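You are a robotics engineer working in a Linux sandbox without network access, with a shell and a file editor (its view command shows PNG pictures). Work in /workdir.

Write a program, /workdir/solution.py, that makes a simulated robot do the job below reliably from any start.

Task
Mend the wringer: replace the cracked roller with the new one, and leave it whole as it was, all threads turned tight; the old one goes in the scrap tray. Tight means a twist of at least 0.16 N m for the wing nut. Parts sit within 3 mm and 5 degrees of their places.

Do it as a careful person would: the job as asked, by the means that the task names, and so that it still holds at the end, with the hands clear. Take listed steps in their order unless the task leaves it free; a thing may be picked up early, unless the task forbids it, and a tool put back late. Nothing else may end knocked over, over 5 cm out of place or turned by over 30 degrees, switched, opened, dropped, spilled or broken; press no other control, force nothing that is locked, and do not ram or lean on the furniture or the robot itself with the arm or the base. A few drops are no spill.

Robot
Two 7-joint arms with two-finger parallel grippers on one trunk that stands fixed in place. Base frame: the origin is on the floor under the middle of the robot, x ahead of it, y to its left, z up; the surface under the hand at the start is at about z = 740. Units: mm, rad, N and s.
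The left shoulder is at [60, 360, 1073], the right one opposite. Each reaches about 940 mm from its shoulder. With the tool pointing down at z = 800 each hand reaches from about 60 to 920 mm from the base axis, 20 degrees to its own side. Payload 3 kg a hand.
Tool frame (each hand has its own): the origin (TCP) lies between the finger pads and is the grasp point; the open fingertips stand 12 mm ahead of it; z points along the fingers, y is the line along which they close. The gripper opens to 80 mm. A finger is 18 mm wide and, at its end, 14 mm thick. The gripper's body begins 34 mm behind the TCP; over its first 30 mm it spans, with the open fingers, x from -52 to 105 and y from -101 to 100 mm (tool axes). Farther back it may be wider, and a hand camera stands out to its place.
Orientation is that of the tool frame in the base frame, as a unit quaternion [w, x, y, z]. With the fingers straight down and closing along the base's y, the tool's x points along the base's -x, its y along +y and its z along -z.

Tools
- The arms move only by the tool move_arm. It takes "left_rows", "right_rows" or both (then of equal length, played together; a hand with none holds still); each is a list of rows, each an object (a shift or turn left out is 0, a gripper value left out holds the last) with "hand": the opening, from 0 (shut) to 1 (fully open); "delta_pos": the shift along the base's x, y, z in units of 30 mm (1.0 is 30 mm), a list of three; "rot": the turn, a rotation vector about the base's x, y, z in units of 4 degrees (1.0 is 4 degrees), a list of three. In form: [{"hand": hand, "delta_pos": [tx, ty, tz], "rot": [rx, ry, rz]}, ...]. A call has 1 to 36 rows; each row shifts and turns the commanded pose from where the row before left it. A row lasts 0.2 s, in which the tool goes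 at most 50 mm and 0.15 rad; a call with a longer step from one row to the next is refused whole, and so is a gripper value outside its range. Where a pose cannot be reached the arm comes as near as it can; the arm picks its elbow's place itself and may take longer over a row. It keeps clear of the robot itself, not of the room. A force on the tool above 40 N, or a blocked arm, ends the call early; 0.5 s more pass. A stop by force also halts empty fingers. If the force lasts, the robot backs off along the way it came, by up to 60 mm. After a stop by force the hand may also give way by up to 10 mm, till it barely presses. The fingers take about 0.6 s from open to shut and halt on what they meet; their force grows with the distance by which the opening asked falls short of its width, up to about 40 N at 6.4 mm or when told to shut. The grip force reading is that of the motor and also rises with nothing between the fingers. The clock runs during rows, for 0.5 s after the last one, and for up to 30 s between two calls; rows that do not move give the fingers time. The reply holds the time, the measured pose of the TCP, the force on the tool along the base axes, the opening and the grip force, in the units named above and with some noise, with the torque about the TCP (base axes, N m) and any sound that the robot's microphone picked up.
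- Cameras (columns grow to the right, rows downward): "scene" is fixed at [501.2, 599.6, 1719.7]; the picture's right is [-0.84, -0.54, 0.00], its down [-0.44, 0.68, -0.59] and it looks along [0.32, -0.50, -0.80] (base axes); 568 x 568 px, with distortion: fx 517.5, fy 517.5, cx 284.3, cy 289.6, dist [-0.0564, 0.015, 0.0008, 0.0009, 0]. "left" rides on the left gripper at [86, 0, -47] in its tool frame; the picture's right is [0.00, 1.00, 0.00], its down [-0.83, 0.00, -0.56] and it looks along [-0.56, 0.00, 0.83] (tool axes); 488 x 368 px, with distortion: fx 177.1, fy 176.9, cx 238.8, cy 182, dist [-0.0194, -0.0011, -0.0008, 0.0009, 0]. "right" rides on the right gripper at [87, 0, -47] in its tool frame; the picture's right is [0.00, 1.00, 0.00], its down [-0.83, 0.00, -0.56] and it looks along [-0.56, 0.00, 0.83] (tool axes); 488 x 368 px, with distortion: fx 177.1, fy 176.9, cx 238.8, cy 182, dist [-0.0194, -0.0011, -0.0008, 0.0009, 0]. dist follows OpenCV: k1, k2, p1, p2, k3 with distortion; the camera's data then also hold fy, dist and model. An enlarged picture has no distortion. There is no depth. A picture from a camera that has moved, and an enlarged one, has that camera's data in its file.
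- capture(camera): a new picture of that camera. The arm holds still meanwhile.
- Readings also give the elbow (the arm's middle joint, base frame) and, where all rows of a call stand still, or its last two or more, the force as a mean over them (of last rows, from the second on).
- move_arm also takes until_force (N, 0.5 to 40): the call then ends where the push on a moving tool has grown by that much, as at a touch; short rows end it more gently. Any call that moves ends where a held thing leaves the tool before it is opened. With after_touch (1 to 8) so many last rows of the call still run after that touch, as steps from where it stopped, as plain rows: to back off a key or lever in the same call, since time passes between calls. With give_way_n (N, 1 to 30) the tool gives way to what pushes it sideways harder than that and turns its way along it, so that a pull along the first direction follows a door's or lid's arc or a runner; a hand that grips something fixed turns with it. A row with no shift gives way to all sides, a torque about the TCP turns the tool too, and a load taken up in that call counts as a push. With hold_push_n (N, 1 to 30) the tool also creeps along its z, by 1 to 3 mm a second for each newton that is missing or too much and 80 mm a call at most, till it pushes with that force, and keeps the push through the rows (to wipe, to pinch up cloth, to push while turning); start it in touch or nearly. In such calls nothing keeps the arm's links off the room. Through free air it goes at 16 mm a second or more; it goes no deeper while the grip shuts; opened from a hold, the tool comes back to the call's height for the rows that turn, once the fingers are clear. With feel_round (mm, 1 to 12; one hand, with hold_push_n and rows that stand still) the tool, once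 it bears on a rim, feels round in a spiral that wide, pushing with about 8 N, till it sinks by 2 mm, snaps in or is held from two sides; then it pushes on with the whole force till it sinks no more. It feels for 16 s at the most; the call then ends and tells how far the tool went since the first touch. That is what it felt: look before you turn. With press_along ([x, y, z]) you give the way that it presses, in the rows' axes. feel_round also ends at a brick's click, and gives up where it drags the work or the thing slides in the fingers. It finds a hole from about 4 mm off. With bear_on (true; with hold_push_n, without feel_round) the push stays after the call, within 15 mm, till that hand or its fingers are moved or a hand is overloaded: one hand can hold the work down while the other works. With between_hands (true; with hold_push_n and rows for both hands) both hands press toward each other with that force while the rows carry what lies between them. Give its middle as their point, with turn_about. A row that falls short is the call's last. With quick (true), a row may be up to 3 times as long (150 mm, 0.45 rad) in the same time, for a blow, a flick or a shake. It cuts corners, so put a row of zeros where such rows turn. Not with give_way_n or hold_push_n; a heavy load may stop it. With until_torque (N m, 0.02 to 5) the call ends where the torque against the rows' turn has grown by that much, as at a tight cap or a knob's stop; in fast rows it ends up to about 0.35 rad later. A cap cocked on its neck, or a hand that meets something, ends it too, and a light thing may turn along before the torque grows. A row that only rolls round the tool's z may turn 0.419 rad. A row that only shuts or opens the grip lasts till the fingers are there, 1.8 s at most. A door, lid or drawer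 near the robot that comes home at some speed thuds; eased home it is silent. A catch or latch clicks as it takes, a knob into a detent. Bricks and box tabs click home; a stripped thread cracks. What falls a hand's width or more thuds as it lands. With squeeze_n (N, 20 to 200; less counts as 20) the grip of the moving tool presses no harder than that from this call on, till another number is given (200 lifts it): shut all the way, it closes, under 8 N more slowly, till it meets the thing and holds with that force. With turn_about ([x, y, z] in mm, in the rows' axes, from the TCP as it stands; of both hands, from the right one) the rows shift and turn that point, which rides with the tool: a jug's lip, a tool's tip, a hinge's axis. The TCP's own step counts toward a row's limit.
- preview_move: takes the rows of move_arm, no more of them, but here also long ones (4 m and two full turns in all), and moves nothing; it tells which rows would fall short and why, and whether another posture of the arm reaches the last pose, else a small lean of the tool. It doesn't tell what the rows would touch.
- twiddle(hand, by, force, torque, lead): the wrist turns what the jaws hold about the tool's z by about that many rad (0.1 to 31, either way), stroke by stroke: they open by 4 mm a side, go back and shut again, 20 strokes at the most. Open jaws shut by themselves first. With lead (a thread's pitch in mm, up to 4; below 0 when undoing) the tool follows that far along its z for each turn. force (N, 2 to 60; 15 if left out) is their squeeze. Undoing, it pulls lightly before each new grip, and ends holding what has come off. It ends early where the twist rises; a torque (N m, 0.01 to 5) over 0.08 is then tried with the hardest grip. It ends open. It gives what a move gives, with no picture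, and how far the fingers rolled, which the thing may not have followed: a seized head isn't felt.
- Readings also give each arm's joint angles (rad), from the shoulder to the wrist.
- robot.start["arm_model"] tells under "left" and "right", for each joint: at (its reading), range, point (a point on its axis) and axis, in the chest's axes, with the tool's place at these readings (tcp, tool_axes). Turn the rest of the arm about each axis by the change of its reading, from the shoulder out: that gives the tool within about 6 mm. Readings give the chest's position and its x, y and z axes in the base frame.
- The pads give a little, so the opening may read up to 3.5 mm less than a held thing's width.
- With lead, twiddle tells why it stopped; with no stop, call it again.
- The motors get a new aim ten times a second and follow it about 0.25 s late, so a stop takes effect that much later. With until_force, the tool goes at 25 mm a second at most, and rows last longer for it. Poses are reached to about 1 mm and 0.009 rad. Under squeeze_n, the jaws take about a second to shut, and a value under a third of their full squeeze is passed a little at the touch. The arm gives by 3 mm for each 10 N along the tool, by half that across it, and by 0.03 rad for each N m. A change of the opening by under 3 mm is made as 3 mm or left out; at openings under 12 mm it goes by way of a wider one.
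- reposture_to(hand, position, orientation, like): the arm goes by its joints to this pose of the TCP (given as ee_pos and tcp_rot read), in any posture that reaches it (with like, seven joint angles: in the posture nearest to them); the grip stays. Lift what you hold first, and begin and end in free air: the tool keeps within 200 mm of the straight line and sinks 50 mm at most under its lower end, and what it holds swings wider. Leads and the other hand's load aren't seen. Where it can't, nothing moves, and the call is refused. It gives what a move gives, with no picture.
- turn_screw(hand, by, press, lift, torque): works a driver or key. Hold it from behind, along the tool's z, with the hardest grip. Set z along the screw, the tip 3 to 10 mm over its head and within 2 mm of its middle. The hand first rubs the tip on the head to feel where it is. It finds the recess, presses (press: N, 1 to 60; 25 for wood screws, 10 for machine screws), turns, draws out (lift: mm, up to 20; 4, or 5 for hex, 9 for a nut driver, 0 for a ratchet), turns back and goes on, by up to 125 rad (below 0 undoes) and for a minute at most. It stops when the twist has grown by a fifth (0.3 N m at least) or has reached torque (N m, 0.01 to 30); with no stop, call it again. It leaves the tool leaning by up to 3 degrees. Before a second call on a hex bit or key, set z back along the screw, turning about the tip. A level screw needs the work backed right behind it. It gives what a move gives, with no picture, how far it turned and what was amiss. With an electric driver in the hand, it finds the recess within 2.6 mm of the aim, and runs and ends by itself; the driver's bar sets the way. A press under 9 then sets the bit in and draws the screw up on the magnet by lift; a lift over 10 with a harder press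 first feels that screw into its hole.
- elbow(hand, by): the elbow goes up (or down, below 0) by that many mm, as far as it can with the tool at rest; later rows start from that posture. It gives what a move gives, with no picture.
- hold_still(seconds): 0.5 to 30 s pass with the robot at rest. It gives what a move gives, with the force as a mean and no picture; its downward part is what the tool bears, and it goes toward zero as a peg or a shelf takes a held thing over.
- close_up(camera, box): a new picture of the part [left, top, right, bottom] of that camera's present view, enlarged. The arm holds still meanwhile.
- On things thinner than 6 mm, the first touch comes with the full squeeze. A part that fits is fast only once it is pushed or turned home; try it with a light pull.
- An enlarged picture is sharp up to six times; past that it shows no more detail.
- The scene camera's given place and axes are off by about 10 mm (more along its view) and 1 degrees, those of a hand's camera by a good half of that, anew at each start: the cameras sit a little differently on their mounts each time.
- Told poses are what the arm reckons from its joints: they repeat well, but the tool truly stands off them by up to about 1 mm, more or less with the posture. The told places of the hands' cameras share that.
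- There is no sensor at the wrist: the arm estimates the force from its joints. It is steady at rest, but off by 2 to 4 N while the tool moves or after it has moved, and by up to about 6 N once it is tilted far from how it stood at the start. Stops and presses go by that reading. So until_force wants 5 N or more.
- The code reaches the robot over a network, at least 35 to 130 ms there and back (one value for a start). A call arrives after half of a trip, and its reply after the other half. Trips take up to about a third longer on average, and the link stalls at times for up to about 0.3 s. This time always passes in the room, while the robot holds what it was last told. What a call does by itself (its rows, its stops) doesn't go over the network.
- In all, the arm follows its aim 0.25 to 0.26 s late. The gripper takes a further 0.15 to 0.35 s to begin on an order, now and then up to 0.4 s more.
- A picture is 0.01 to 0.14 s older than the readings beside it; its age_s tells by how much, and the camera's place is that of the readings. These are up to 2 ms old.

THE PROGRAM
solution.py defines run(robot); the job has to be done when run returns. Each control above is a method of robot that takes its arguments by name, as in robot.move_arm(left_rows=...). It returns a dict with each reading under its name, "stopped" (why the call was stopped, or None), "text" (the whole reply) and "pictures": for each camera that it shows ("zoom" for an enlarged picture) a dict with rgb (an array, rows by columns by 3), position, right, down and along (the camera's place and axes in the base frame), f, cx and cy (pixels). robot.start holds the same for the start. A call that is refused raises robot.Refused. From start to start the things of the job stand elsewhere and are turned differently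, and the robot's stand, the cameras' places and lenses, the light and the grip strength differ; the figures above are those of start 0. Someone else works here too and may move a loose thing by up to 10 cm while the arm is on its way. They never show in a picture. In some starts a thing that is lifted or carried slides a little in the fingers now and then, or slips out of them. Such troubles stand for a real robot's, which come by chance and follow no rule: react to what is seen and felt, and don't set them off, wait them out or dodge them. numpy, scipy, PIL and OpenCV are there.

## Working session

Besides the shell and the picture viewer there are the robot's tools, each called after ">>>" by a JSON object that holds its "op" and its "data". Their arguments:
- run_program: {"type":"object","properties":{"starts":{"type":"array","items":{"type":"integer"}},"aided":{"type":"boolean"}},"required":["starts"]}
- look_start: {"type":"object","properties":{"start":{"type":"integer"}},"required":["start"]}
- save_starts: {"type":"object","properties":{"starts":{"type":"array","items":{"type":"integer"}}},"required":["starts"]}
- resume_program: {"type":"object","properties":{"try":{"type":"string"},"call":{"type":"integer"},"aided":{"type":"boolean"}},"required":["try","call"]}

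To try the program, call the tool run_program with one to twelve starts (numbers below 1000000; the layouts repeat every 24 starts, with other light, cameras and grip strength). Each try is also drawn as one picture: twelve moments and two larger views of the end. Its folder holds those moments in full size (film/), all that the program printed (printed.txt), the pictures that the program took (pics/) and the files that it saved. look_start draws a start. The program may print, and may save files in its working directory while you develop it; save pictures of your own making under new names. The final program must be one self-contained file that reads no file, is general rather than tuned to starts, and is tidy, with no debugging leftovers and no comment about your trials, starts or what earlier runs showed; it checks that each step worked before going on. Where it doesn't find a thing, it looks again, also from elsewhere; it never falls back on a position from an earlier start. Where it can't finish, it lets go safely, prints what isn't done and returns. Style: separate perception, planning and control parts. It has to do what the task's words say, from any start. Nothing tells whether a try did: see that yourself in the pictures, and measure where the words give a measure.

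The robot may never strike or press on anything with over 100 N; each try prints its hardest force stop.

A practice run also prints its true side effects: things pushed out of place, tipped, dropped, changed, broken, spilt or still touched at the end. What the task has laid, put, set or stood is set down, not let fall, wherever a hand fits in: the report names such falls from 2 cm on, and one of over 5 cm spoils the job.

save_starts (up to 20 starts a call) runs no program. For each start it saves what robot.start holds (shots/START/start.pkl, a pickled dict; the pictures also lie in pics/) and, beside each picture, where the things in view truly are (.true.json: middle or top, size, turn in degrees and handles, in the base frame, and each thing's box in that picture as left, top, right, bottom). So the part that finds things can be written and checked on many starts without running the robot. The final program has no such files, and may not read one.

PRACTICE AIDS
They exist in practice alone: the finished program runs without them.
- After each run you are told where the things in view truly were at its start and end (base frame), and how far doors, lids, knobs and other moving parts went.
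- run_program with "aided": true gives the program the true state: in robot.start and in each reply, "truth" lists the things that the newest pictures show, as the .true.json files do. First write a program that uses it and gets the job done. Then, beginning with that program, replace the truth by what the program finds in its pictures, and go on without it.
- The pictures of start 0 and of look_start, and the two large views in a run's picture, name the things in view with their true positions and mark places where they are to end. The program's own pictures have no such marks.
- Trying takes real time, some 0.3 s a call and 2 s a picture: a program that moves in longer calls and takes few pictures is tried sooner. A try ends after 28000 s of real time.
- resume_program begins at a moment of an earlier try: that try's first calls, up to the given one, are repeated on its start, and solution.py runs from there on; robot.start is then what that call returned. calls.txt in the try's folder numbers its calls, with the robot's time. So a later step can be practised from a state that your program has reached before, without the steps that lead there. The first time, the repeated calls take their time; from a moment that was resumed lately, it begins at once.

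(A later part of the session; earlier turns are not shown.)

```bash
cd /workdir; cat src/3_perception.py
```

```text
# ======================================================================================
# Perception
# ======================================================================================

GOOD_SUPPORT = 0.58


class Mount:
    """How a camera truly sits, relative to its told pose."""

    def __init__(self, pose=np.eye(4)):
        self.pose = pose


def told_pose(picture):
    axes = np.c_[picture["right"], picture["down"], picture["along"]]
    return make_pose(picture["position"], Rotation.from_matrix(axes).as_matrix())


class View:
    """A picture as a pinhole image in logarithmic colours, with the hands that stood in it."""

    def __init__(self, picture, mount, hands=()):
        self.f, self.centre = picture["f"], np.array([picture["cx"], picture["cy"]])
        rgb = picture["rgb"]
        if "dist" in picture:
            lenses = [np.array([[self.f, 0, self.centre[0]], [0, fy, self.centre[1]], [0, 0, 1]])
                      for fy in (picture["fy"], self.f)]
            rgb = cv2.undistort(rgb, lenses[0], np.array(picture["dist"], float), None, lenses[1])
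        self.colours = cv2.GaussianBlur(np.log(rgb.astype(np.float32) + 30), (0, 0), 0.7)
        self.size = np.array(rgb.shape[1::-1])
        self.told, self.mount, self.hands = told_pose(picture), mount, list(hands)

    @property
    def pose(self):
        return self.told @ self.mount.pose

    def project(self, points):
        """The pixels of base-frame points, and whether they lie inside the picture."""
        local = transform(inverse(self.pose), points)
        pixels = self.centre + self.f * local[..., :2] / np.maximum(local[..., 2:], 1e-3)
        return pixels, (local[..., 2] > 15) & ((pixels > 3) & (pixels < self.size - 4)).all(-1)

    def sees(self, points, things=()):
        seen = self.project(points)[1]
        for thing in [*self.hands, *things]:
            if seen.any():
                seen[seen] = ~thing.hides(place_of(self.pose), points[seen])
        return seen

    def sample(self, pixels):
        """The colours at a two-dimensional array of pixels."""
        return cv2.remap(self.colours, np.clip(pixels, -9, 9999).astype(np.float32), None,
                         cv2.INTER_LINEAR, borderMode=cv2.BORDER_REPLICATE)

    def tint_map(self, grid, tint, scenery=()):
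        """The tint at a grid of points, with NaN where they are not seen."""
        values = self.sample(self.project(grid)[0]) @ np.float32(tint)
        return np.where(self.sees(grid, scenery), values, np.nan)


class Edges:
    """The edges that a thing should show in a view, and the colour steps found across them."""

    FAINTEST = 0.05

    def __init__(self, view, thing, others):
        self.view, self.thing = view, thing
        eye = place_of(view.pose)
        nearest = max(thing.distance(eye), 40)
        points, steps = thing.shape.outline(transform(inverse(thing.pose), eye), np.clip(6 * nearest / view.f, 0.8, 6))
        seen = view.sees(transform(thing.pose, points), others)
        self.points, steps = points[seen], steps[seen]
        self.to_camera = inverse(view.pose) @ thing.pose
        self.seen_from_camera = transform(self.to_camera, self.points)
        self.scales = view.f / self.seen_from_camera[:, 2]
        self.pixels = view.project(transform(thing.pose, self.points))[0]
        along = view.project(transform(thing.pose, self.points + steps))[0] - self.pixels
        self.lengths = np.minimum(np.linalg.norm(along, axis=1), 10)
        self.tangents = unit(along)
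        self.normals = self.tangents[:, ::-1] * [1, -1]

    def spreads(self, doubt):
        """A doubt in mm, as pixels at each point."""
        return np.clip(doubt * self.scales, 1.2, 30)

    def strengths(self, reach):
        """Offsets along the normals in half pixels, and how strong the colour step is at each."""
        offsets = np.arange(-2 * reach - 2, 2 * reach + 3) / 2
        lines = self.pixels[:, None] + offsets[:, None] * self.normals[:, None]
        colours = sum(self.view.sample(lines + aside * self.tangents[:, None]) for aside in (-1.5, 0, 1.5)) / 3
        return offsets[2:-2], np.linalg.norm(colours[:, 4:] - colours[:, :-4], axis=2)

    def match(self, spreads):
        """For each point, the offset of the likeliest colour step, and how clear that is (0 to 1)."""
        offsets, strength = self.strengths(int(2.5 * spreads.max()) + 1)
        offsets, before, middle, after = offsets[1:-1], strength[:, :-2], strength[:, 1:-1], strength[:, 2:]
        peaks = (middle >= before) & (middle > after) & (middle > self.FAINTEST)
        likelihood = peaks * np.sqrt(middle) * np.exp(-0.5 * (offsets / spreads[:, None]) ** 2)
        best = np.arange(len(middle)), likelihood.argmax(1)
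        bend = np.minimum(before[best] - 2 * middle[best] + after[best], -1e-6)
        found = offsets[best[1]] + np.clip((before[best] - after[best]) / bend / 4, -0.5, 0.5)
        return found, peaks[best] * np.minimum(middle[best] / 0.2, 1)

    def jacobians(self):
        """How the points move along their normals with a twist of the thing, and of the camera."""
        seen = self.seen_from_camera
        rate = np.c_[self.normals, -(self.normals * seen[:, :2]).sum(1) / seen[:, 2]] * self.scales[:, None]
        local = rate @ self.to_camera[:3, :3]
        return np.c_[local, np.radians(np.cross(self.points, local))], -np.c_[rate, np.radians(np.cross(seen, rate))]


def freedom(mm, degrees):
    """Standard deviations of a pose along and about its own axes."""
    return np.r_[np.broadcast_to(mm, 3), np.broadcast_to(degrees, 3)].astype(float)


def level_freedom(pose, mm, degrees):
    """The same, from standard deviations along a pose's heading, across it and upward."""
    shares = (turn(Z, -heading(pose)) @ pose)[:3, :3].T ** 2
    return np.sqrt(np.r_[shares @ np.square(mm), shares @ np.square(degrees)])


def visible_edges(views, things, scenery):
    found = [Edges(view, thing, [*things, *scenery]) for view in views for thing in things]
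    return [edges for edges in found if len(edges.points)]


def align(views, things, free, doubt, scenery=(), rounds=8):
    """Moves the things and mounts in `free` until the things' edges lie on those in the views.

    `free` maps each of them to the standard deviations of its present pose, `doubt` is how far
    off the edges may be at first, and `scenery` is what may hide them.
    """
    slots = {item: slice(6 * k, 6 * k + 6) for k, item in enumerate(free)}
    priors = {item: item.pose for item in free}
    stiffness = 1 / np.concatenate(list(free.values())) ** 2
    for reach in np.geomspace(doubt, 0.3, rounds):
        terms = []
        for edges in visible_edges(views, things, scenery):
            spreads = edges.spreads(reach)
            offsets, clarity = edges.match(spreads)
            rows = np.zeros((len(offsets), len(stiffness)))
            for item, jacobian in zip((edges.thing, edges.view.mount), edges.jacobians()):
                if item in slots:
                    rows[:, slots[item]] = jacobian
            terms.append((rows, offsets, spreads, clarity * edges.lengths / 8))
        if not terms:
            return
        rows, offsets, spreads, weights = map(np.concatenate, zip(*terms))
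        drift = np.concatenate([to_twist(inverse(priors[item]) @ item.pose) for item in free])
        step = np.zeros(len(stiffness))
        for tolerance in (2, 1, 0.7, 0.5, 0.5):
            misfit = (offsets - rows @ step) / (tolerance * spreads)
            weighted = rows.T * weights * (1.2 / spreads) / (1 + misfit ** 2) ** 2
            step = np.linalg.solve(weighted @ rows + np.diag(stiffness), weighted @ offsets - stiffness * drift)
        for item, slot in slots.items():
            item.pose = item.pose @ from_twist(step[slot])


def support(views, things, scenery=(), tolerance=0.3):
    """The share of the things' visible outline that lies on edges in the views."""
    total = matched = 0.0
    for edges in visible_edges(views, things, scenery):
        spreads = edges.spreads(tolerance)
        offsets, clarity = edges.match(spreads)
        total += edges.lengths.sum()
        matched += (edges.lengths * np.sqrt(clarity) * (np.abs(offsets) < spreads)).sum()
    return matched / max(total, 150)


def scan(views, thing, leeway, scenery):
    """Moves a thing, within its leeway, to where most colour steps meet its outline."""
    found = visible_edges(views, [thing], scenery)
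    if not found:
        return
    rates = np.concatenate([edges.jacobians()[0] for edges in found])
    reach = int(np.clip(4 * np.linalg.norm(rates * leeway, axis=1).mean(), 5, 90))
    gains = np.concatenate([np.tanh(edges.strengths(reach)[1] / 0.3) * edges.lengths[:, None] for edges in found])
    few = slice(None, None, len(rates) // 400 + 1)
    rates, gains = rates[few], np.float32(gains[few])
    random = np.random.default_rng(0)
    elite = random.normal(size=(40, 6)) * 1.3 * leeway
    for _ in range(7):
        spread = elite - elite.mean(0)
        twists = np.r_[elite, elite.mean(0) + random.normal(size=(1500, len(elite))) @ spread / 5.5]
        blur = max(0.3 * (spread @ rates.T).std(0).mean(), 1)
        soft = cv2.GaussianBlur(gains, (int(6 * blur) | 1, 1), blur)
        columns = np.clip(np.rint(2 * (twists @ rates.T + reach)).astype(int), 0, 4 * reach)
        scores = soft[np.arange(len(rates)), columns].sum(1) * (1 - 0.005 * ((twists / leeway) ** 2).sum(1))
        elite = twists[np.argsort(-scores)[:40]]
    thing.pose = thing.pose @ from_twist(elite[0])


def best_fit(views, shape, guesses, leeway, scenery=()):
    """Fits a shape from each of several poses; gives the best pose and its support."""
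    fits = [(-np.inf, None, 0.0)]
    for guess, scans in itertools.product(guesses, (0, 2)):
        thing = Thing(shape, guess)
        for share in (1, 0.4)[:scans]:
            scan(views, thing, share * leeway, scenery)
        align(views, [thing], {thing: leeway}, 1.5, scenery, rounds=6)
        quality = support(views, [thing], scenery, 0.3 if len(views) == 1 else 0.55)
        excess = np.maximum(np.abs(to_twist(inverse(guess) @ thing.pose)) / leeway - 2.2, 0)
        fits.append((quality - min(0.06 * excess @ excess, 0.15), thing.pose, quality))
    return max(fits, key=lambda fit: fit[0])[1:]


def level_grid(centre, radius, height, cell):
    axis = np.arange(-radius, radius + cell / 2, cell)
    xs, ys = np.meshgrid(centre[0] + axis, centre[1] + axis)
    return np.dstack([xs, ys, np.full(xs.shape, height)])


def peaks_of(scores, apart, count):
    """The indices of the highest local maxima of a map."""
    tops = np.argwhere((scores == cv2.dilate(scores, np.ones((apart, apart), np.uint8))) & (scores > 0))
    return sorted(map(tuple, tops), key=lambda index: -scores[index])[:count]


def patch_masks(length, width, cell, angle):
    """Averaging masks for a turned rectangle, and for a strip beside each of its four sides."""
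    gap = 4 + 0.1 * width
    grid = level_grid((0, 0), cell * np.ceil((np.hypot(length, width) / 2 + gap + 12) / cell), 0, cell)
    x, y = np.moveaxis(transform(turn(Z, -angle), grid)[..., :2], -1, 0)
    along, across = np.abs(x) < length / 2, np.abs(y) < width / 2
    masks = [along & across]
    masks += [along & (np.abs(side * y - width / 2 - gap - 5) < 5) for side in BOTH]
    masks += [across & (np.abs(end * x - length / 2 - gap - 5) < 5) for end in BOTH]
    return [np.float32(mask / mask.sum()) for mask in masks]


def spot(view, kind, centre, radius, floor, scenery, count=3):
    """Places and headings on a level floor at which a part's tint stands out as its outline would."""
    length, width, height = kind.patch
    cell = min(4.0, width / 7)
    grid = level_grid(centre, radius + length / 2, floor + height, cell)
    tint = view.tint_map(grid, kind.tint, scenery)
    unseen = np.isnan(tint)
    if unseen.all():
        return []
    tint[unseen] = np.median(tint[~unseen])
    angles = np.arange(0, 180, np.clip(np.degrees(0.6 * width / length), 4, 20))
    scores = []
    for angle in angles:
        inside, *around = [cv2.filter2D(tint, -1, mask) for mask in patch_masks(length, width, cell, angle)]
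        scores.append(inside - (np.mean(around, axis=0) + np.max(around, axis=0)) / 2)
    best, which = np.max(scores, axis=0), np.argmax(scores, axis=0)
    return [shift(*grid[index][:2], floor) @ turn(Z, angles[which[index]])
            for index in peaks_of(best, int(40 / cell) | 1, count) if best[index] > 0.1]


def spot_wringer(views):
    """Poses at which the wringer may stand: where two green posts rise at the right distance."""
    cell, heights = 5, TABLE_HEIGHT + np.arange(30, 140, 20)
    column = 0
    for height in heights:
        grid = level_grid((700, 0), 450, height, cell)
        green = np.array([view.tint_map(grid, (-1, 1, 0)) for view in views])
        votes = np.where(np.isnan(green), 0.25, np.clip(green / 0.15 - 0.9, 0, 1))
        column = column + np.float32(votes.min(0) * ((~np.isnan(green)).sum(0) > 1))
    column = cv2.GaussianBlur(column, (0, 0), 2)
    posts = [(column[index], grid[index][:2]) for index in peaks_of(column, 9, 6)]
    guesses = []
    for (strength, first), (other_strength, second) in itertools.combinations(posts, 2):
        span = (first - second) * np.sign(first[1] - second[1])
        if abs(np.linalg.norm(span) - 246) < 45:
            pose = shift(*(first + second) / 2, TABLE_HEIGHT) @ turn(Z, np.degrees(np.arctan2(span[1], span[0])))
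            guesses.append((strength * other_strength, pose))
    return [pose for _, pose in sorted(guesses, key=lambda guess: -guess[0])[:3]]


class TableTop:
    """Where the wood of the table top shows, and where its left and right sides are."""

    CELL = 6

    def __init__(self, views, frame):
        self.grid = level_grid(place_of(frame.pose), 900, frame.pose[2, 3], self.CELL)
        distance = frame.distance(self.grid)
        votes = np.zeros(distance.shape, np.float32)
        for view in views:
            warmth = view.tint_map(self.grid, (1, -1.35, 0.35))
            beside = warmth[(distance > 40) & (distance < 140) & ~np.isnan(warmth)]
            if len(beside) > 200:
                votes += np.nan_to_num(np.clip(warmth - np.percentile(beside, 65) + 0.08, -0.04, 0.06))
        wood = cv2.morphologyEx(np.uint8(cv2.GaussianBlur(votes, (0, 0), 1) > 0.005), cv2.MORPH_OPEN, np.ones((7, 7)))
        labels = cv2.connectedComponents(wood | (distance < 60))[1]
        top = labels == labels.flat[distance.argmin()]
        near = top[:, np.abs(self.grid[0, :, 0] - frame.pose[0, 3]) < 150]
        ys = np.where(near, self.grid[:, :1, 1], np.nan)[:, near.any(0)]
        self.sides = np.median(np.nanmin(ys, axis=0)), np.median(np.nanmax(ys, axis=0))
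        self.to_edge = self.CELL * cv2.distanceTransform(np.uint8(binary_fill_holes(top)), cv2.DIST_L2, 5)

    def cells(self, points):
        index = np.rint((points[..., :2] - self.grid[0, 0, :2]) / self.CELL)
        return np.clip(index, 0, len(self.grid) - 1).astype(np.int32)

    def margin(self, point):
        """How far a point lies inside the table's edges."""
        column, row = self.cells(point)
        return self.to_edge[row, column]

    def room(self, taken):
        """A map of the distance from the things in `taken`, each with its margin."""
        free = np.ones(self.to_edge.shape, np.uint8)
        for thing, margin in taken:
            outline = cv2.convexHull(self.cells(thing.points()))
            cv2.fillConvexPoly(free, outline, 0)
            cv2.polylines(free, [outline], True, 0, int(2 * margin / self.CELL) + 1)
        return self.CELL * cv2.distanceTransform(free, cv2.DIST_L2, 5)


def calibrate(views, wringer, mount):
    """Finds a camera's mount and the wringer's pose from views all round it; gives their support."""
    fits = [(view, *best_fit([view], wringer.shape, [wringer.pose], freedom(10, (0.6, 0.6, 1)))) for view in views]
    good = [(view, pose) for view, pose, quality in fits if quality > GOOD_SUPPORT]
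    if len(good) < 4:
        return 0.0
    rows = np.concatenate([np.c_[np.eye(3), -view.pose[:3, :3]] for view, _ in good])
    solution = np.linalg.lstsq(rows, np.concatenate([place_of(pose) for _, pose in good]), rcond=None)[0]
    wringer.pose = shift(*solution[:3]) @ turn(Z, np.median([heading(pose) for _, pose in good]))
    mount.pose = mount.pose @ shift(*solution[3:])
    views = [view for view, _ in good]
    align(views, [wringer], {wringer: freedom(3, (0.1, 0.1, 1)), mount: freedom(4, 0.8)}, 3, rounds=10)
    return support(views, [wringer])
```

```bash
cd /workdir; cat src/4_planning.py
```

```text
# ======================================================================================
# Planning
# ======================================================================================

DOWN = turn(Y, 180)
CAMERA_DIP = 56.0       # of a hand camera's view below the horizontal while the tool points down
LOOK_BACK = 70.0        # from a grasp to the pose that looks at it
STEEPEST = 52.0         # tilt of the tool
TILTED = [turn(Y, tilt) @ DOWN for tilt in sorted(range(-50, 51), key=abs)]
REGRASP_COST = 200.0

# From the wrist: z along the forearm, y along the wrist's hinge, where its housing stands out
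FOREARM = Shape([cylinder(57, (-250, 55)), box((-46, 46), (0, 131), (-125, 50))])


def finger_solids(opening):
    section = np.array([(0, 12), (0, -34), (34, -34), (30, -14), (16, 12)]) + (opening / 2, 0)
    return [prism(section, (-9, 9), turn(Z, 90 * side) @ turn(X, 90)) for side in BOTH]


@functools.cache
def hand_shape(opening):
    """The room that a hand takes up, with its camera and wrist."""
    return Shape(finger_solids(opening) + [box((-53, 106), (-102, 102), (-64, -33)),
                                           box((-65, 120), (-105, 105), (-140, -64)),
                                           box((-70, 70), (-70, 70), (-270, -140))])


@functools.cache
def hand_front(opening):
    """What a hand hides from its own camera."""
    return Shape(finger_solids(opening) + [box((-52, 38), (-101, 101), (-64, -34))], grain=3)


def tool_yaw(tool):
    return np.degrees(np.arctan2(-tool[0, 1], tool[1, 1]))


def tool_tilt(tool):
    return 180 - slant(tool)


@dataclass(frozen=True, eq=False)
class Hold:
    """A way to grip a part."""

    cost: float
    pose: np.ndarray        # of the tool in the part's frame
    width: float
    delivers: bool          # whether the part can be built in with it
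    lifts: bool = True      # whether it is near enough to the middle to carry the part level
    low: bool = False       # whether the fingertips go down to the face that the part lies on

    @property
    def opening(self):
        return round(self.width + 22)


@functools.cache
def grips_of(kind):
    """The holds across an upright part."""
    small = kind is NUT
    offsets, leans = ((0,), range(-36, 37, 6)) if small else (range(-84, 85, 12), range(-18, 19, 6))
    sways = (-18, -9, 0, 9, 18) if small else (0,)
    return [Hold(0.3 * abs(offset) + 0.006 * offset ** 2 + 1.5 * abs(lean) + abs(sway) + 8 * rank,
                 turn(Z, flip + sway) @ shift(offset, 0, height) @ turn(Y, lean) @ DOWN, kind.width,
                 delivers=not (small and lean), lifts=abs(offset) < 30)
            for offset, lean, sway, flip, (rank, height)
            in itertools.product(offsets, leans, sways, (0, 180), enumerate(kind.grip_heights))]


@functools.cache
def leg_pinches():
    """Holds on a leg of the yoke, in which tilting the hand turns the yoke over."""
    return [Hold(20 + 4 * back, shift(end * 115, y, z) @ turn(X, angle) @ turn(Z, flip) @ DOWN @ shift(z=-back),
                 16, delivers=False)
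            for end, y, z, angle, flip, back
            in itertools.product(BOTH, (-8, 0, 8), (-8, -13, -18), range(0, 360, 6), (90, -90), (3, 5.5, 8))]


def low_holds(pose):
    """Holds on a nut however it lies. In those from wing tip to wing tip, tilting the hand turns it over."""
    holds = []
    for yaw, lean in itertools.product(range(0, 360, 15), range(-40, 41, 8)):
        by_tips, aside = yaw % 180 == 90, np.clip(lean / 4, -6, 6)
        x, y, _ = transform(pose, (0, 0, 7 if by_tips else -1))
        height = NUT.shape.bottom(pose) + 1.2 + (9 - abs(aside)) * abs(np.sin(np.radians(lean)))
        tool = shift(x, y, height) @ turn(Z, heading(pose) + yaw) @ turn(Y, lean) @ DOWN @ shift(aside, 0, -12)
        across = transform(inverse(tool) @ pose, NUT.shape.starts)[:, 1]
        holds.append(Hold(30 + 0.1 * lean ** 2 + (0 if by_tips else 100 + abs(wrap(yaw, 180))),
                          inverse(pose) @ tool @ shift(y=(across.min() + across.max()) / 2),
                          np.ptp(across), delivers=False, low=True))
    return holds


def holds_on(kind, pose):
    return grips_of(kind) + (low_holds(pose) if kind is NUT else leg_pinches() if kind is YOKE else [])


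@functools.cache
def fits_round(kind, hold):
    """Whether the open hand keeps off the part in a hold."""
    part = Thing(kind.shape, np.eye(4))
    fingers, hand = hand_front(round(hold.width + 6)), hand_shape(hold.opening)
    return Thing(fingers, hold.pose).gap_to(part) >= 1 and Thing(hand, hold.pose).gap_to(part) >= 2


def rolled(kind, pose):
    """Poses that mean the same for a round part, each with the cost of tilting the hand to it."""
    if not kind.round:
        return [(0, pose)]
    along = pose[:3, 0]
    upright = make_pose(place_of(pose), np.c_[along, unit(np.cross(Z, along)), unit(Z - along[2] * along)])
    return [(abs(tilt), upright @ turn(X, tilt)) for tilt in range(-36, 37, 6)]


def landing(kind, pose):
    """The roll at which a part comes to lie when it is let go in this attitude, and the cost of that."""
    if kind.round:
        return 0, 3 * abs(angle_between(pose[:3, 0], Z) - 90)
    if slant(pose) <= kind.rights_at:
        return 0, 3 * slant(pose)
    rest = min(kind.rests, key=lambda rest: abs(slant(pose) - rest))
    drop = abs(slant(pose) - rest)
    return np.copysign(rest, pose[2, 1]), 3 * rest + 2 * drop if rest and drop < 13 else np.inf


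def levelled(kind, grip, opening):
    """The most nearly upright pose in which a gripped part can be set on the plane z = 0, with its cost."""
    def lowered(pose):
        pose = make_pose((0, 0, 0), (turn(Z, -heading(pose)) @ pose)[:3, :3])
        return raised(pose, -kind.shape.bottom(pose))

    def hand_cost(pose):
        tool = lowered(pose) @ inverse(grip)
        fingers, hand = hand_front(opening).bottom(tool), hand_shape(opening).bottom(tool)
        return 0 if fingers > -6 and hand >= min(fingers, 4) else np.inf

    poses = [tilted @ grip for tilted in TILTED]
    cost, pose = cheapest([(landing(kind, pose)[1], pose) for pose in poses], hand_cost)
    if pose is None:
        return cost, None
    return cost, raised(lowered(pose), max(-hand_shape(opening).bottom(lowered(pose) @ inverse(grip)), 0))


@functools.cache
def best_holds(kind, roll):
    """The holds to take for a part that rests at this roll on a bare table."""
    pose, found = kind.shape.resting(roll), [(np.inf, None)]
    for hold in sorted(holds_on(kind, pose), key=lambda hold: hold.cost):
        tool = pose @ hold.pose
        if (hold.cost < min(cost for cost, _ in found) + 4 and tool_tilt(tool) < STEEPEST
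                and hand_shape(hold.opening).bottom(tool) > -0.5 and fits_round(kind, hold)):
            found.append((hold.cost + levelled(kind, inverse(hold.pose), hold.opening)[0], hold))
    least = min(cost for cost, _ in found)
    return [hold for cost, hold in found if cost < least + 3]


def cheapest(options, extra_cost):
    """Of (cost, option) pairs, the one that is cheapest with its extra cost; None if none will do."""
    best = (np.inf, None)
    for cost, option in sorted(options, key=lambda pair: pair[0]):
        if cost >= best[0]:
            break
        cost += extra_cost(option)
        if cost < best[0]:
            best = (cost, option)
    return best


def rising(value, ease, limit, slope):
    """A cost that is nothing up to `ease`, then grows, steeply near `limit`, and is endless past that."""
    share = (value - ease) / (limit - ease)
    return np.inf if share > 1 else slope * max(share, 0) + 500 * max(share - 0.8, 0)


class Reach:
    """Where an arm can put its tool."""

    WRIST_BACK, WRIST_OFFSET, LONGEST = 207.0, 88.0, 711.0
    MIDDLE_TWIST, TWIST_RANGE = -45.0, 162.0

    def __init__(self, shoulder):
        self.shoulder = shoulder
        self.side = np.sign(shoulder[1])
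        self.home = shift(560, self.side * 400, 1090) @ turn(Y, 10) @ DOWN

    def bearing(self, tool):
        x, y, _ = place_of(tool) - self.shoulder
        return np.degrees(np.arctan2(y, x))

    def twist(self, tool):
        """About how far the last joint is from the middle of its range."""
        return wrap(self.side * (tool_yaw(tool) - self.bearing(tool)) - self.MIDDLE_TWIST)

    def twisted(self, tool, twist):
        """The pose turned about the vertical till it has that twist."""
        spin = turn(Z, self.side * (twist - self.twist(tool)))
        return make_pose(place_of(tool), (spin @ tool)[:3, :3])

    def wrist(self, tool):
        """The place of the wrist, seen from the shoulder."""
        axis = tool[:3, 2]
        span = place_of(tool) - self.WRIST_BACK * axis - self.shoulder
        return span - self.WRIST_OFFSET * unit(span - (span @ axis) * axis)

    def stretch(self, tool):
        return np.linalg.norm(self.wrist(tool))

    def forearm(self, tool):
        """The forearm, as low as the elbow may hold it."""
        wrist = self.wrist(tool)
        along, hinge = unit(wrist), unit(np.cross(wrist, tool[:3, 2]))
        pose = make_pose(self.shoulder + wrist, np.c_[np.cross(hinge, along), hinge, along])
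        return Thing(FOREARM, pose @ turn(Y, 10))

    def strain(self, tool):
        stretch = self.stretch(tool)
        if stretch < 380 or tool_tilt(tool) > STEEPEST:
            return np.inf
        return rising(stretch, 675, self.LONGEST, 18) + rising(abs(self.twist(tool)), 105, self.TWIST_RANGE, 18)

    def line(self, start, target, step, turn_step):
        """Poses along a straight move, which turns the way round that the wrist allows."""
        spin = self.side * (self.twist(target) - self.twist(start)) + self.bearing(target) - self.bearing(start)
        tilt = to_twist(turn(Z, -spin) @ target @ inverse(start))[3:]
        way = place_of(target) - place_of(start)
        count = int(max(np.linalg.norm(way) / step, (abs(spin) + np.linalg.norm(tilt)) / turn_step)) + 1
        return [make_pose(place_of(start) + share * way, (turn(Z, share * spin) @ turn(tilt, share) @ start)[:3, :3])
                for share in np.linspace(0, 1, count + 1)[1:]]

    def path(self, stops, step, turn_step):
        return [pose for leg in itertools.pairwise(stops) for pose in self.line(*leg, step, turn_step)]


class Planner:
    """Chooses grasps, places, viewpoints and routes for one arm."""

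    def __init__(self, reach, world, team):
        self.reach, self.world, self.team = reach, world, team

    def serves(self, part):
        """Whether this arm is one to bring a part to where it is to go."""
        goal = place_of(self.world.destinations(part)[0])
        if part.kind is NUT:
            return self.reach.side * goal[1] > 0
        return np.linalg.norm((goal - self.reach.shoulder)[:2]) < 870

    def arm_cost(self, tool):
        """The cost of a pose for the arm: its strain, and how near its forearm comes to the wringer."""
        cost = self.reach.strain(tool)
        if cost < np.inf and (self.reach.shoulder + self.reach.wrist(tool))[2] < self.world.table_height + 330:
            forearm = self.reach.forearm(tool)
            room = min(forearm.gap_to(thing) for thing in (self.world.frame, self.world.bar) if thing.pose is not None)
            cost += rising(-room, -24, 0, 15)
        return cost

    def visit_cost(self, tool, opening, lift, obstacles):
        """The cost of bringing the open hand to a pose along its axis, and of lifting it from there."""
        poses = [tool, backed(tool, 25), backed(tool, LOOK_BACK), raised(tool, lift / 2), raised(tool, lift)]
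        shape = hand_shape(opening)
        if shape.bottom(tool) < self.world.table_height - 0.5:
            return np.inf
        cost = self.arm_cost(tool)
        if cost < np.inf:
            cost = max(cost, *(self.reach.strain(pose) for pose in poses))
        for pose in poses:
            if cost < np.inf:
                hand = Thing(shape, pose)
                room = min(hand.gap_to(thing) for thing in obstacles)
                cost += rising(-room, -8, 0.5, 10) * (1 if pose is tool else 0.2)
        return cost

    def arrival(self, part, grip):
        """The best pose in which a gripped part can be brought to where it is to go, with its cost."""
        kind, world = part.kind, self.world
        if kind is NUT and not self.serves(part):
            return np.inf, None
        options = [(cost + 5 * rank + (30 if flip and kind in (BAR, YOKE) else 0), pose @ turn(Z, flip))
                   for rank, goal in enumerate(world.destinations(part))
                   for cost, pose in rolled(kind, goal) for flip in (0, 180)]
        obstacles = world.things(part, world.tray, *([world.bar] if kind is NUT else []))
        return cheapest(options, lambda pose: self.visit_cost(pose @ inverse(grip), kind.width + 10,
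                                                              kind.entry + 20, obstacles))

    def regrip_cost(self, part, place, roll, obstacles):
        """The cost of taking a part well where it rests at this roll, for an arm that can bring it on."""
        pose = place @ part.shape.resting(roll)
        return min([np.inf] + [planner.visit_cost(pose @ hold.pose, hold.opening, 50, obstacles) for planner in self.team
                               if planner.serves(part) for hold in best_holds(part.kind, roll)])

    def clear_slides(self, part):
        """The shifts along the table that take a part to where its middle can be gripped, with their costs."""
        world, obstacles = self.world, self.world.things(part)
        start = shift(*part.pose[:2, 3], max(part.bottom(), world.table_height)) @ turn(Z, heading(part.pose))
        leeways = [min(part.gap_to(thing) - 1, 3) for thing in obstacles]
        slides = []
        for along, aside in itertools.product(range(-160, 161, 20), range(-80, 81, 20)):
            way = start[:3, :3] @ (along, aside, 0)
            cost = 0.2 * np.linalg.norm(way) + rising(-world.table.margin(place_of(start) + way), -120, -75, 20)
            passes = [Thing(part.shape, shift(*share * way) @ part.pose) for share in (0.25, 0.5, 0.75, 1)]
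            if cost < np.inf and all(each.gap_to(thing) > leeway for each in passes
                                     for thing, leeway in zip(obstacles, leeways)):
                slides.append((cost + self.regrip_cost(part, shift(*way) @ start, 0, obstacles), way))
        return [(cost, way) for cost, way in slides if cost < np.inf]

    def slide(self, part, tool, opening, slides):
        """The best of those shifts for a hand that grips the part at `tool`, with its cost."""
        obstacles = self.world.things(part)
        return cheapest(slides, lambda way: sum(self.visit_cost(shift(*share * way) @ tool, opening, 0, obstacles)
                                                for share in (1 / 3, 2 / 3, 1)) / 3)

    def grasp(self, part, to_deliver, avoid=()):
        """The cost of the best grasp and of what follows it, its hold, and the part's pose as the hold means it.

        With `to_deliver`, a hold that takes the part straight to where it is to go is preferred.
        """
        kind, holds, obstacles = part.kind, holds_on(part.kind, part.pose), self.world.things(part)
        options = [(hold.cost + cost + REGRASP_COST * (not hold.lifts), (hold, pose))
                   for cost, pose in rolled(kind, part.pose)
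                   for hold in holds if tool_tilt(pose @ hold.pose) < STEEPEST]
        slides = functools.cache(self.clear_slides)

        @functools.cache
        def carrying_cost(hold):
            grip = inverse(hold.pose)
            cost = levelled(kind, grip, hold.opening)[0]
            if not to_deliver:
                return cost
            return min(cost + REGRASP_COST, self.arrival(part, grip)[0] if hold.delivers else np.inf)

        def extra_cost(option):
            hold, pose = option
            tool = pose @ hold.pose
            cost = self.visit_cost(tool, hold.opening, kind.entry + 20, obstacles)
            if cost == np.inf or not fits_round(kind, hold):
                return np.inf
            cost += 20 * sum(separation(tool, other) < 20 for other in avoid)
            return cost + (carrying_cost(hold) if hold.lifts else self.slide(part, tool, hold.opening, slides(part))[0])

        cost, option = cheapest(options, extra_cost)
        hold, pose = option or (None, None)
        if hold and hold.lifts and (not to_deliver or carrying_cost(hold) >= REGRASP_COST):
            cost += min(0.5 * self.parking(part, inverse(hold.pose), hold.opening)[0], 1000)
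        return cost, hold, pose

    def parking(self, part, grip, opening, avoid=()):
        """A pose on the bare table, away from its edges and from other things and easy to take again, with its cost."""
        world, kind = self.world, part.kind
        attitude, goal = levelled(kind, grip, opening)[1], world.destinations(part)[0]
        if attitude is None:
            return np.inf, None
        taken = [(thing, 25 if thing in (world.new_roller, world.tray) else 0) for thing in world.things(part)]
        taken += [(Thing(part.shape, pose), 0) for pose in avoid]
        maps = world.table.to_edge, world.table.room(taken)
        spots = np.array([(x, y, world.table_height) for x in range(400, 900, 12)
                          for y in np.arange(world.table.sides[0] + 130, world.table.sides[1] - 130, 12)])
        spots = spots[np.linalg.norm((spots - self.reach.shoulder)[:, :2], axis=1) < 900]
        half = kind.shape.starts[:, 0].max()
        options = []
        for angle in heading(goal) + np.arange(0, 360, 15):
            spine = transform(turn(Z, angle), np.outer(np.linspace(-half, half, 11), X))
            columns, rows = world.table.cells(spots[:, None] + spine).T
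            edge, room = (distances[rows, columns].min(0) - kind.width / 2 for distances in maps)
            costs = (1.5 * np.maximum(85 - edge, 0) + np.maximum(50 - room, 0)
                     + 0.1 * np.linalg.norm(spots - place_of(goal), axis=1) + 0.04 * abs(wrap(angle - heading(goal))))
            fit = (edge > (50 if kind.round else 25)) & (room > 14)
            options += [(cost, (place, angle)) for cost, place in zip(costs[fit], spots[fit])]
        obstacles = [*world.things(part), Thing(ROLLER_SHAPE, world.destinations(world.old_roller)[0])]
        wanted = [Thing(ROLLER_SHAPE, pose) for pose in world.kept_free if not kind.round]
        roll = landing(kind, attitude)[0]

        def extra_cost(option):
            place = shift(*option[0]) @ turn(Z, option[1])
            tool = place @ attitude @ inverse(grip)
            cost = 2 * self.reach.strain(raised(tool, LOOK_BACK))
            if cost < np.inf:
                room = min(Thing(hand_shape(opening), tool).gap_to(thing) for thing in obstacles)
                cost += rising(-room, -26, -8, 20) + self.arm_cost(tool)
            if cost < np.inf:
                cost += min(self.regrip_cost(part, place, roll, obstacles), 2 * REGRASP_COST)
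                cost += 40 * any(Thing(part.shape, place @ attitude).gap_to(roller) < 25 for roller in wanted)
            return cost

        cost, option = cheapest(options, extra_cost)
        return cost, None if option is None else shift(*option[0]) @ turn(Z, option[1]) @ attitude

    def regrasp_places(self):
        """A place, if there is one, where the new roller could be laid down to be gripped anew."""
        roller = self.world.new_roller
        hold = best_holds(roller.kind, 0)[0]
        place = self.parking(roller, inverse(hold.pose), hold.opening)[1]
        return [] if place is None else [place]

    def viewpoint(self, camera, target, wish, movers, obstacles, avoid=()):
        """The tool pose whose camera looks at a point most nearly as wished: (azimuth, dip, distance).

        A hand with a load looks past it, to one side.
        """
        options, asides = [], (0,) if len(movers) == 1 else (160, -160)
        for *change, aside in itertools.product((0, 15, -15, 30, -30, 60, -60), (0, 10, -10, -20),
                                                (0, 40, 90, 160, 260), asides):
            azimuth, dip, distance = np.add(wish, change)
            rotation = turn(Z, azimuth) @ turn(Y, dip - CAMERA_DIP) @ DOWN @ make_pose((0, 0, 0), camera[:3, :3])
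            options.append((np.abs(change) @ (1, 1.5, 0.3),
                            shift(*target) @ rotation @ shift(aside, 0, -distance) @ inverse(camera)))
        sides = self.world.table.sides if self.world.table else (-np.inf, np.inf)

        def extra_cost(tool):
            if tool_tilt(tool) > 42 or not sides[0] + 120 < tool[1, 3] < sides[1] - 120:
                return np.inf
            cost = self.arm_cost(tool)
            if cost == np.inf or any(separation(tool, other) < 50 for other in avoid):
                return np.inf
            return cost if self.is_clear(tool, movers, obstacles, 28) else np.inf

        return cheapest(options, extra_cost)[1]

    def is_clear(self, tool, movers, obstacles, margin):
        """Whether `movers`, pairs of a shape and its pose in the tool, keep off the table and the obstacles."""
        things = [Thing(shape, tool @ held) for shape, held in movers]
        return all(thing.shape.bottom(thing.pose) > self.world.table_height + margin
                   and all(thing.gap_to(obstacle) > margin for obstacle in obstacles) for thing in things)

    def route(self, start, target, movers, obstacles):
        """The stops of the lowest clear way to a target; None if there is none."""
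        def lifted(pose, height):
            return raised(pose, max(height - pose[2, 3], 0))

        for detour, height in itertools.product(((), (self.reach.home,)), range(760, 1180, 20)):
            if height >= min(start[2, 3], target[2, 3]) - 20:
                stops = [lifted(start, height), *detour, lifted(target, height)]
                if all(self.reach.stretch(pose) < Reach.LONGEST + 4 and self.is_clear(pose, movers, obstacles, 14)
                       for pose in [stops[0], *self.reach.path(stops, 20, 10)]):
                    return [*stops, target]
        return None
```

```bash
cd /workdir; cat src/5_control.py; sed -n 1,260p src/6_job.py
```

```text
# ======================================================================================
# Control
# ======================================================================================

ROW_MM, ROW_DEGREES, MOST_ROWS, FULL_OPENING = 30.0, 4.0, 36, 80.0


class Robot:
    """The robot's tools, its newest readings and its two arms."""

    def __init__(self, tools):
        self.tools, self.readings = tools, dict(tools.start)
        self.left, self.right = Arm(self, "left"), Arm(self, "right")
        self.arms = (self.left, self.right)

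    def call(self, tool, **arguments):
        try:
            reply = getattr(self.tools, tool)(**arguments)
        except self.tools.Refused as refusal:
            raise Setback(f"{tool} was refused: {refusal}") from refusal
        self.readings.update(reply)
        return reply

    def other(self, arm):
        return self.right if arm is self.left else self.left

    def scene(self):
        return View(self.call("capture", camera="scene")["pictures"]["scene"], Mount())


class Arm:
    """One arm with its fingers, its camera and the part that it carries.

    `aim` is the pose that it is commanded to, and `grip` the pose of its load in the tool.
    """

    def __init__(self, robot, name):
        self.robot, self.name = robot, name
        start = robot.readings
        shoulder = start["chest position"] + start["arm_model"][name]["point"][0] @ np.array(start["chest axes"])
        self.reach = Reach(shoulder)
        picture = start["pictures"][name]
        self.lens = View(picture, Mount())
        self.told_camera = inverse(self.pose) @ self.lens.told
        self.aim = self.pose
        self.load = self.hold = self.grip = None

    def reading(self, key):
        return np.array(self.robot.readings[f"{self.name}_{key}"], float)

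    @property
    def pose(self):
        return make_pose(self.reading("ee_pos"), Rotation.from_quat(np.roll(self.reading("tcp_rot"), -1)).as_matrix())

    @property
    def gap(self):
        return float(self.reading("finger_gap"))

    @property
    def camera(self):
        """The camera's true pose in the tool."""
        return self.told_camera @ self.lens.mount.pose

    def hand(self):
        return Thing(hand_shape(round(self.gap)), self.pose)

    def look(self, points=None):
        """A picture from this hand, enlarged round the points if there are any."""
        pixels = []
        if points is not None:
            self.lens.told = self.pose @ self.told_camera
            pixels, inside = self.lens.project(points)
            pixels = pixels[inside]
        if len(pixels):
            half = np.maximum(0.55 * np.ptp(pixels, axis=0) + 8, self.lens.size / 11)
            middle = (pixels.min(0) + pixels.max(0)) / 2
            corners = np.clip([middle - half, middle + half], 0, self.lens.size)
            picture = self.robot.call("close_up", camera=self.name, box=corners.astype(int).ravel().tolist())
        else:
            picture = self.robot.call("capture", camera=self.name)
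        hands = [Thing(hand_front(round(self.gap) + 2), self.pose), self.robot.other(self).hand()]
        return View(next(iter(picture["pictures"].values())), self.lens.mount, hands)

    def rows(self, poses):
        rows = [{"delta_pos": ((place_of(after) - place_of(before)) / ROW_MM).tolist(),
                 "rot": (to_twist(after @ inverse(before))[3:] / ROW_DEGREES).tolist()}
                for before, after in itertools.pairwise([self.aim, *poses])]
        return {f"{self.name}_rows": rows}

    def can_follow(self, stops):
        preview = self.robot.call("preview_move", **self.rows(self.reach.path([self.aim, *stops], 150, 30)))
        return "would meet" not in preview["text"]

    def play(self, poses, **until):
        """Goes through poses, one in each row; tells whether the force or torque in `until` ended that."""
        for first in range(0, len(poses), MOST_ROWS):
            part = poses[first:first + MOST_ROWS]
            stopped = self.robot.call("move_arm", **self.rows(part), **until)["stopped"]
            strayed = separation(self.pose, part[-1]) > 9
            self.aim = self.pose if stopped or strayed else part[-1]
            for arm in self.robot.arms:
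                arm.follow_load()
            if stopped and until and "asked" in stopped:
                return True
            if stopped or strayed:
                raise Setback(stopped or f"the {self.name} hand fell short")
        return False

    def follow_load(self):
        part = self.load
        if part:
            part.pose = self.pose @ self.grip
            if self.gap < 2:
                self.load, part.lost = None, True
                raise Setback(f"the {part.name} slipped out of the fingers")

    def move(self, *stops, step=40.0):
        """Moves through free air, which also shows how far the arm stands off its aim."""
        self.play([*self.reach.path([self.aim, *stops], step, min(step, 8)), stops[-1]])
        self.aim = blend(self.aim, self.pose, 0.4)

    def feel(self, target, force=7.0):
        """Moves slowly; tells whether a touch ended the move."""
        return self.play(self.reach.line(self.aim, target, 4, 4), until_force=force)

    def rise(self, height):
        self.move(raised(self.aim, height), step=20)

    def roll(self, angle, pitch=0.0, step=23.0, **until):
        """Turns the tool about its own axis, counter-clockwise from above, along a thread."""
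        angles = np.linspace(0, angle, int(np.ceil(abs(angle) / step)) + 1)[1:]
        return self.play([backed(self.aim, pitch * each / 360) @ turn(Z, -each) for each in angles], **until)

    def set_fingers(self, opening, **limit):
        self.robot.call("move_arm", **{f"{self.name}_rows": [{"hand": opening / FULL_OPENING}]}, **limit)

    def open(self, opening):
        self.load = None
        if abs(self.gap - opening) > 3:
            self.set_fingers(opening)

    def close(self, width, gently=False):
        """Shuts the fingers; tells whether they met something of that width, or gently, anything at all."""
        self.set_fingers(0, squeeze_n=20 if gently else 200)
        return (6 if gently else width - 4.5) < self.gap < width + 3

    def is_anchored(self):
        """Tugs gently at what the fingers hold; tells whether that kept the hand down."""
        aim, height = self.aim, self.pose[2, 3]
        self.play(2 * [raised(aim, 4)])
        if self.pose[2, 3] > height + 2.5:
            return False
        self.play([aim])
        return True

    def twist_felt(self):
        """The torque about the vertical, at rest."""
        self.robot.call("hold_still", seconds=0.5)
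        return self.reading("ft_torque")[2]


# ======================================================================================
# The job
# ======================================================================================

ATTEMPTS = 10
TIGHT_TORQUE = 0.5
NUT_OPENING = 54

# How far a pose may be off: in mm along a part, across it and upward, and in degrees about these
SPOTTED = (7, 7, 2), (1, 2, 5)
SIGHTED = (4, 4, 4), (4, 3, 3)
KNOWN = (3, 3, 0.5), (0.4, 0.4, 2)
KNOWN_BUT_LEVEL = (3, 3, 2), (1, 1.5, 2)
SEATED = (1, 1, 0.3), (0.3, 0.2, 0.4)


class Job:
    def __init__(self, tools):
        self.robot, self.world = Robot(tools), World()
        team = []
        team += [Planner(arm.reach, self.world, team) for arm in self.robot.arms]
        self.planners = dict(zip(self.robot.arms, team))
        self.studs = {}
        self.misses = []

    def steps(self):
        world = self.world
        return [("find the wringer", self.survey, None),
                *((f"take off the {part.name}", self.take_off, part) for part in world.built_in[:4]),
                ("put the cracked roller in the scrap tray", self.scrap, world.old_roller),
                *((f"fit the {part.name}", self.fit, part) for part in (world.new_roller, world.yoke, world.bar)),
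                *((f"screw on the {nut.name}", self.screw_on, nut) for nut in world.nuts),
                *((f"tighten the {nut.name}", self.tighten, nut) for nut in (*world.nuts, world.nuts[0])),
                ("check the work", self.check, None)]

    def run(self):
        steps = self.steps()
        for index, (name, step, part) in enumerate(steps):
            try:
                self.persist(name, step, part)
            except Failure as failure:
                self.let_go()
                print(f"Stopped: {failure}. Not done: {'; '.join(name for name, *_ in steps[index:])}.")
                return
        print("The wringer is mended.")

    def persist(self, name, step, part):
        self.misses = []
        for _ in range(ATTEMPTS):
            try:
                return step(part) if part else step()
            except Setback as setback:
                print(f"Setback ({name}): {setback}.")
                self.back_off()
        raise Failure(f"could not {name}")

    def back_off(self):
        for arm in self.robot.arms:
            try:
                if not arm.load and arm.gap < 50:
                    arm.open(NUT_OPENING)
                if arm.pose[2, 3] < self.world.table_height + 230:
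                    arm.move(raised(arm.aim, 30) if arm.load else backed(arm.aim, 45), step=15)
            except Setback as setback:
                print(f"Setback (backing off): {setback}.")

    def let_go(self):
        for arm in sorted(self.robot.arms, key=lambda arm: arm.load is not None):
            try:
                if arm.load:
                    self.park(arm)
                self.send_home(arm)
            except (Setback, Failure) as trouble:
                print(f"The {arm.name} hand could not withdraw: {trouble}.")

    # Moving about

    def nearest_arm(self, place):
        """Of the arms with an empty hand, the one that is nearer to a place."""
        return min(self.robot.arms, key=lambda arm: (bool(arm.load), np.linalg.norm(place - arm.reach.shoulder)))

    def surroundings(self, arm):
        """What moves with a hand, and what it has to keep clear of."""
        movers = [(arm.hand().shape, np.eye(4))] + ([(arm.load.shape, arm.grip)] if arm.load else [])
        return movers, [*self.world.things(arm.load), self.robot.other(arm).hand()]

    def way_to(self, arm, target):
        return self.planners[arm].route(arm.aim, target, *self.surroundings(arm))

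    def travel(self, arm, target):
        stops = self.way_to(arm, target)
        if stops is None:
            raise Setback(f"no clear way for the {arm.name} hand")
        arm.move(*stops, step=25 if arm.load else 42)

    def send_home(self, arm):
        if separation(arm.pose, arm.reach.home) > 10:
            self.travel(arm, arm.reach.home)

    def view_from(self, arm, target, wish, points=None):
        """Brings the camera to look at a point; None if it cannot get there."""
        barred = []
        for _ in range(6):
            tool = self.planners[arm].viewpoint(arm.camera, target, wish, *self.surroundings(arm), barred)
            if tool is None:
                break
            stops = self.way_to(arm, tool)
            if stops and arm.can_follow(stops):
                arm.move(*stops, step=25 if arm.load else 42)
                return arm.look(points)
            barred.append(tool)
        return None

    # Finding things

    def survey(self):
        world, wringer = self.world, Thing(self.world.whole_wringer(), None)
        wide = self.first_look(wringer)
        world.set_wringer(wringer.pose)
        found = []
        for arm in self.robot.arms:
            self.calibrate_camera(arm, wringer)
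            found.append(wringer.pose)
            self.send_home(arm)
            wide.append(arm.look())
        world.set_wringer(blend(*found, 0.5))
        world.table = TableTop(wide, world.frame)
        for part in (world.new_roller, world.tray, world.rack):
            fits = [self.fit_spotted(view, part, place_of(view.pose) + 150 * X, 380) for view in wide]
            pose, quality = max(fits, key=lambda fit: fit[1])
            if quality > GOOD_SUPPORT + 0.1:
                part.pose = pose
        for part in (world.new_roller, world.tray):
            if part.pose is None:
                self.search(part)
        world.kept_free = self.planners[self.nearest_arm(place_of(world.new_roller.pose))].regrasp_places()

    def first_look(self, wringer):
        """Looks from high up till the wringer is found; gives the pictures."""
        views = []
        for x, y, tilt in ((610, 280, 8), (560, 200, 0), (640, 380, 12)):
            for arm in self.robot.arms:
                arm.move(shift(x, arm.reach.side * y, 1130) @ turn(Y, tilt) @ DOWN)
                views.append(arm.look())
            guesses = spot_wringer(views) + spot_wringer([*views, self.robot.scene()])
            fits = [best_fit([view], wringer.shape, guesses, freedom((12, 15, 8), (0.5, 0.5, 2.5)))
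                    for view in views[-2:]]
            pose, quality = max(fits, key=lambda fit: fit[1])
            if quality > GOOD_SUPPORT + 0.05:
                wringer.pose = shift(*pose[:2, 3], TABLE_HEIGHT) @ turn(Z, heading(pose))
                return views
        raise Failure("the wringer is nowhere in sight")

    def calibrate_camera(self, arm, wringer):
        side, views = arm.reach.side, []
        self.send_home(self.robot.other(arm))
        for azimuth, dip, along in ((50, 56, 115), (0, 34, -20), (-20, 62, 115), (-90, 38, 115),
                                    (-130, 66, 20), (-175, 56, 115)):
            target = transform(wringer.pose, (side * along, 0, 130))
            near = wringer.points()[np.linalg.norm(wringer.points() - target, axis=1) < 170]
            views.append(self.view_from(arm, target, (side * azimuth, dip, 220), near))
        if calibrate([view for view in views if view], wringer, arm.lens.mount) < 0.7:
            raise Setback(f"the {arm.name} camera does not agree with itself")

    def fit_spotted(self, view, part, centre, radius):
        scenery = self.world.things(part)
        places = spot(view, part.kind, centre, radius, self.world.table_height, scenery)
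        guesses = [place @ part.shape.resting(0) for place in places if self.world.table.margin(place_of(place)) > 0]
        return best_fit([view], part.outline, guesses, freedom(*SPOTTED), scenery)

    def match(self, views, part, guesses, doubt):
        """The best fit of a part from some guesses, and its support."""
        leeway = level_freedom(guesses[0], *doubt)
        if part.kind is NUT:
            leeway[5] = 10
        return best_fit(views, part.outline, guesses, leeway, self.world.things(part))

    def refit(self, views, part, guesses, doubt):
        """Takes a part's pose from views, if its outline is there; tells whether it was."""
        pose, quality = self.match(views, part, guesses, doubt)
        if quality > GOOD_SUPPORT:
            part.pose, part.lost = pose, False
        return quality > GOOD_SUPPORT

    def confirm(self, arm, part):
        """Looks whether a part is still about where it was, and refines its pose."""
        guesses, doubt = [part.pose], KNOWN
        if self.world.is_seated(part):
            doubt = SEATED
        elif part.kind.round:
            guesses, doubt = [part.pose, raised(part.pose, RACK.patch[2])], KNOWN_BUT_LEVEL
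        part.lost = not self.refit([arm.look(part.points())], part, guesses, doubt)
        return not part.lost

    def search(self, part):
        """Looks for a part round its last place, and then all over the table."""
        world = self.world
        places = [place_of(world.frame.pose) + (-40, y, 0) for y in (330, -330, 0)]
        if part.pose is not None:
            places = 2 * [np.r_[part.pose[:2, 3], world.table_height]] + places
        for place, azimuth in zip(2 * places, itertools.cycle((0, -80))):
            arm = self.nearest_arm(place)
            if not self.robot.other(arm).load:
                self.send_home(self.robot.other(arm))
            view = self.view_from(arm, place, (arm.reach.side * azimuth, 64, 330))
            fits = self.sightings(arm, view, part, place) if view else []
            if any(self.verify(arm, part, *fit) for fit in fits[:2]):
                return
        raise Failure(f"the {part.name} is nowhere in sight")

    def sightings(self, arm, view, part, place):
        """The poses that a part may have in a view, each with an enlarged picture, the likeliest first."""
        world, kind = self.world, part.kind
        headings = range(0, 360, 30) if kind is NUT else (0, 180)
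        places = [where for floor in world.floors(part)
                  for where in spot(view, kind, place, 260, floor, world.things(part), count=4)
                  if floor == world.table_height or world.bar.distance(place_of(where)) < 8]
        candidates = [[[where @ turn(Z, angle) @ kind.shape.resting(roll) for angle in headings if roll or angle < 180]
                       for roll in kind.rests] for where in places]
        if part.seat is not None and separation(world.seat_of(part), part.pose) < 200:
            candidates.append([world.destinations(part), [world.seat_of(part)]])
        fits = []
        for attitudes in candidates:
            close = arm.look(Thing(part.shape, attitudes[-1][0]).points())
            pose, quality = max((self.match([close], part, guesses, SPOTTED) for guesses in attitudes),
                                key=lambda fit: fit[1])
            fits.append((quality, pose, close))
        return [fit[1:] for fit in sorted(fits, key=lambda fit: -fit[0]) if fit[0] > GOOD_SUPPORT]

    def verify(self, arm, part, pose, first):
        """Looks at a sighting from another side too; tells whether the part is there."""
        azimuth = tool_yaw(arm.pose) + arm.reach.side * (70 if arm.reach.twist(arm.pose) < 0 else -70)
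        second = self.view_from(arm, place_of(pose), (azimuth, 58, 160 + part.shape.radius),
                                Thing(part.shape, pose).points())
        found = self.refit([first, second] if second else [first], part, [pose], SIGHTED)
        if found and part.bottom() < self.world.table_height + 2:
            part.pose = raised(part.pose, self.world.table_height - part.bottom())
        return found

    # Picking and placing

    def holder(self, part):
        return next((arm for arm in self.robot.arms if arm.load is part), None)

    def approach(self, part, to_deliver):
        """Brings the better hand over a part, and looks; gives the arm and its hold."""
        for _ in range(4):
            if part.lost:
                self.search(part)
            plans = {arm: self.planners[arm].grasp(part, to_deliver, self.misses) for arm in self.robot.arms}
            arm = min(plans, key=lambda arm: plans[arm][0] + 0.05 * abs(part.pose[1, 3] - arm.reach.shoulder[1]))
            cost, hold, pose = plans[arm]
            if cost == np.inf:
                part.lost = True
                raise Setback(f"no hand can take the {part.name} as it lies")
            self.send_home(self.robot.other(arm))
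            arm.open(hold.opening)
            self.travel(arm, backed(pose @ hold.pose, LOOK_BACK))
```

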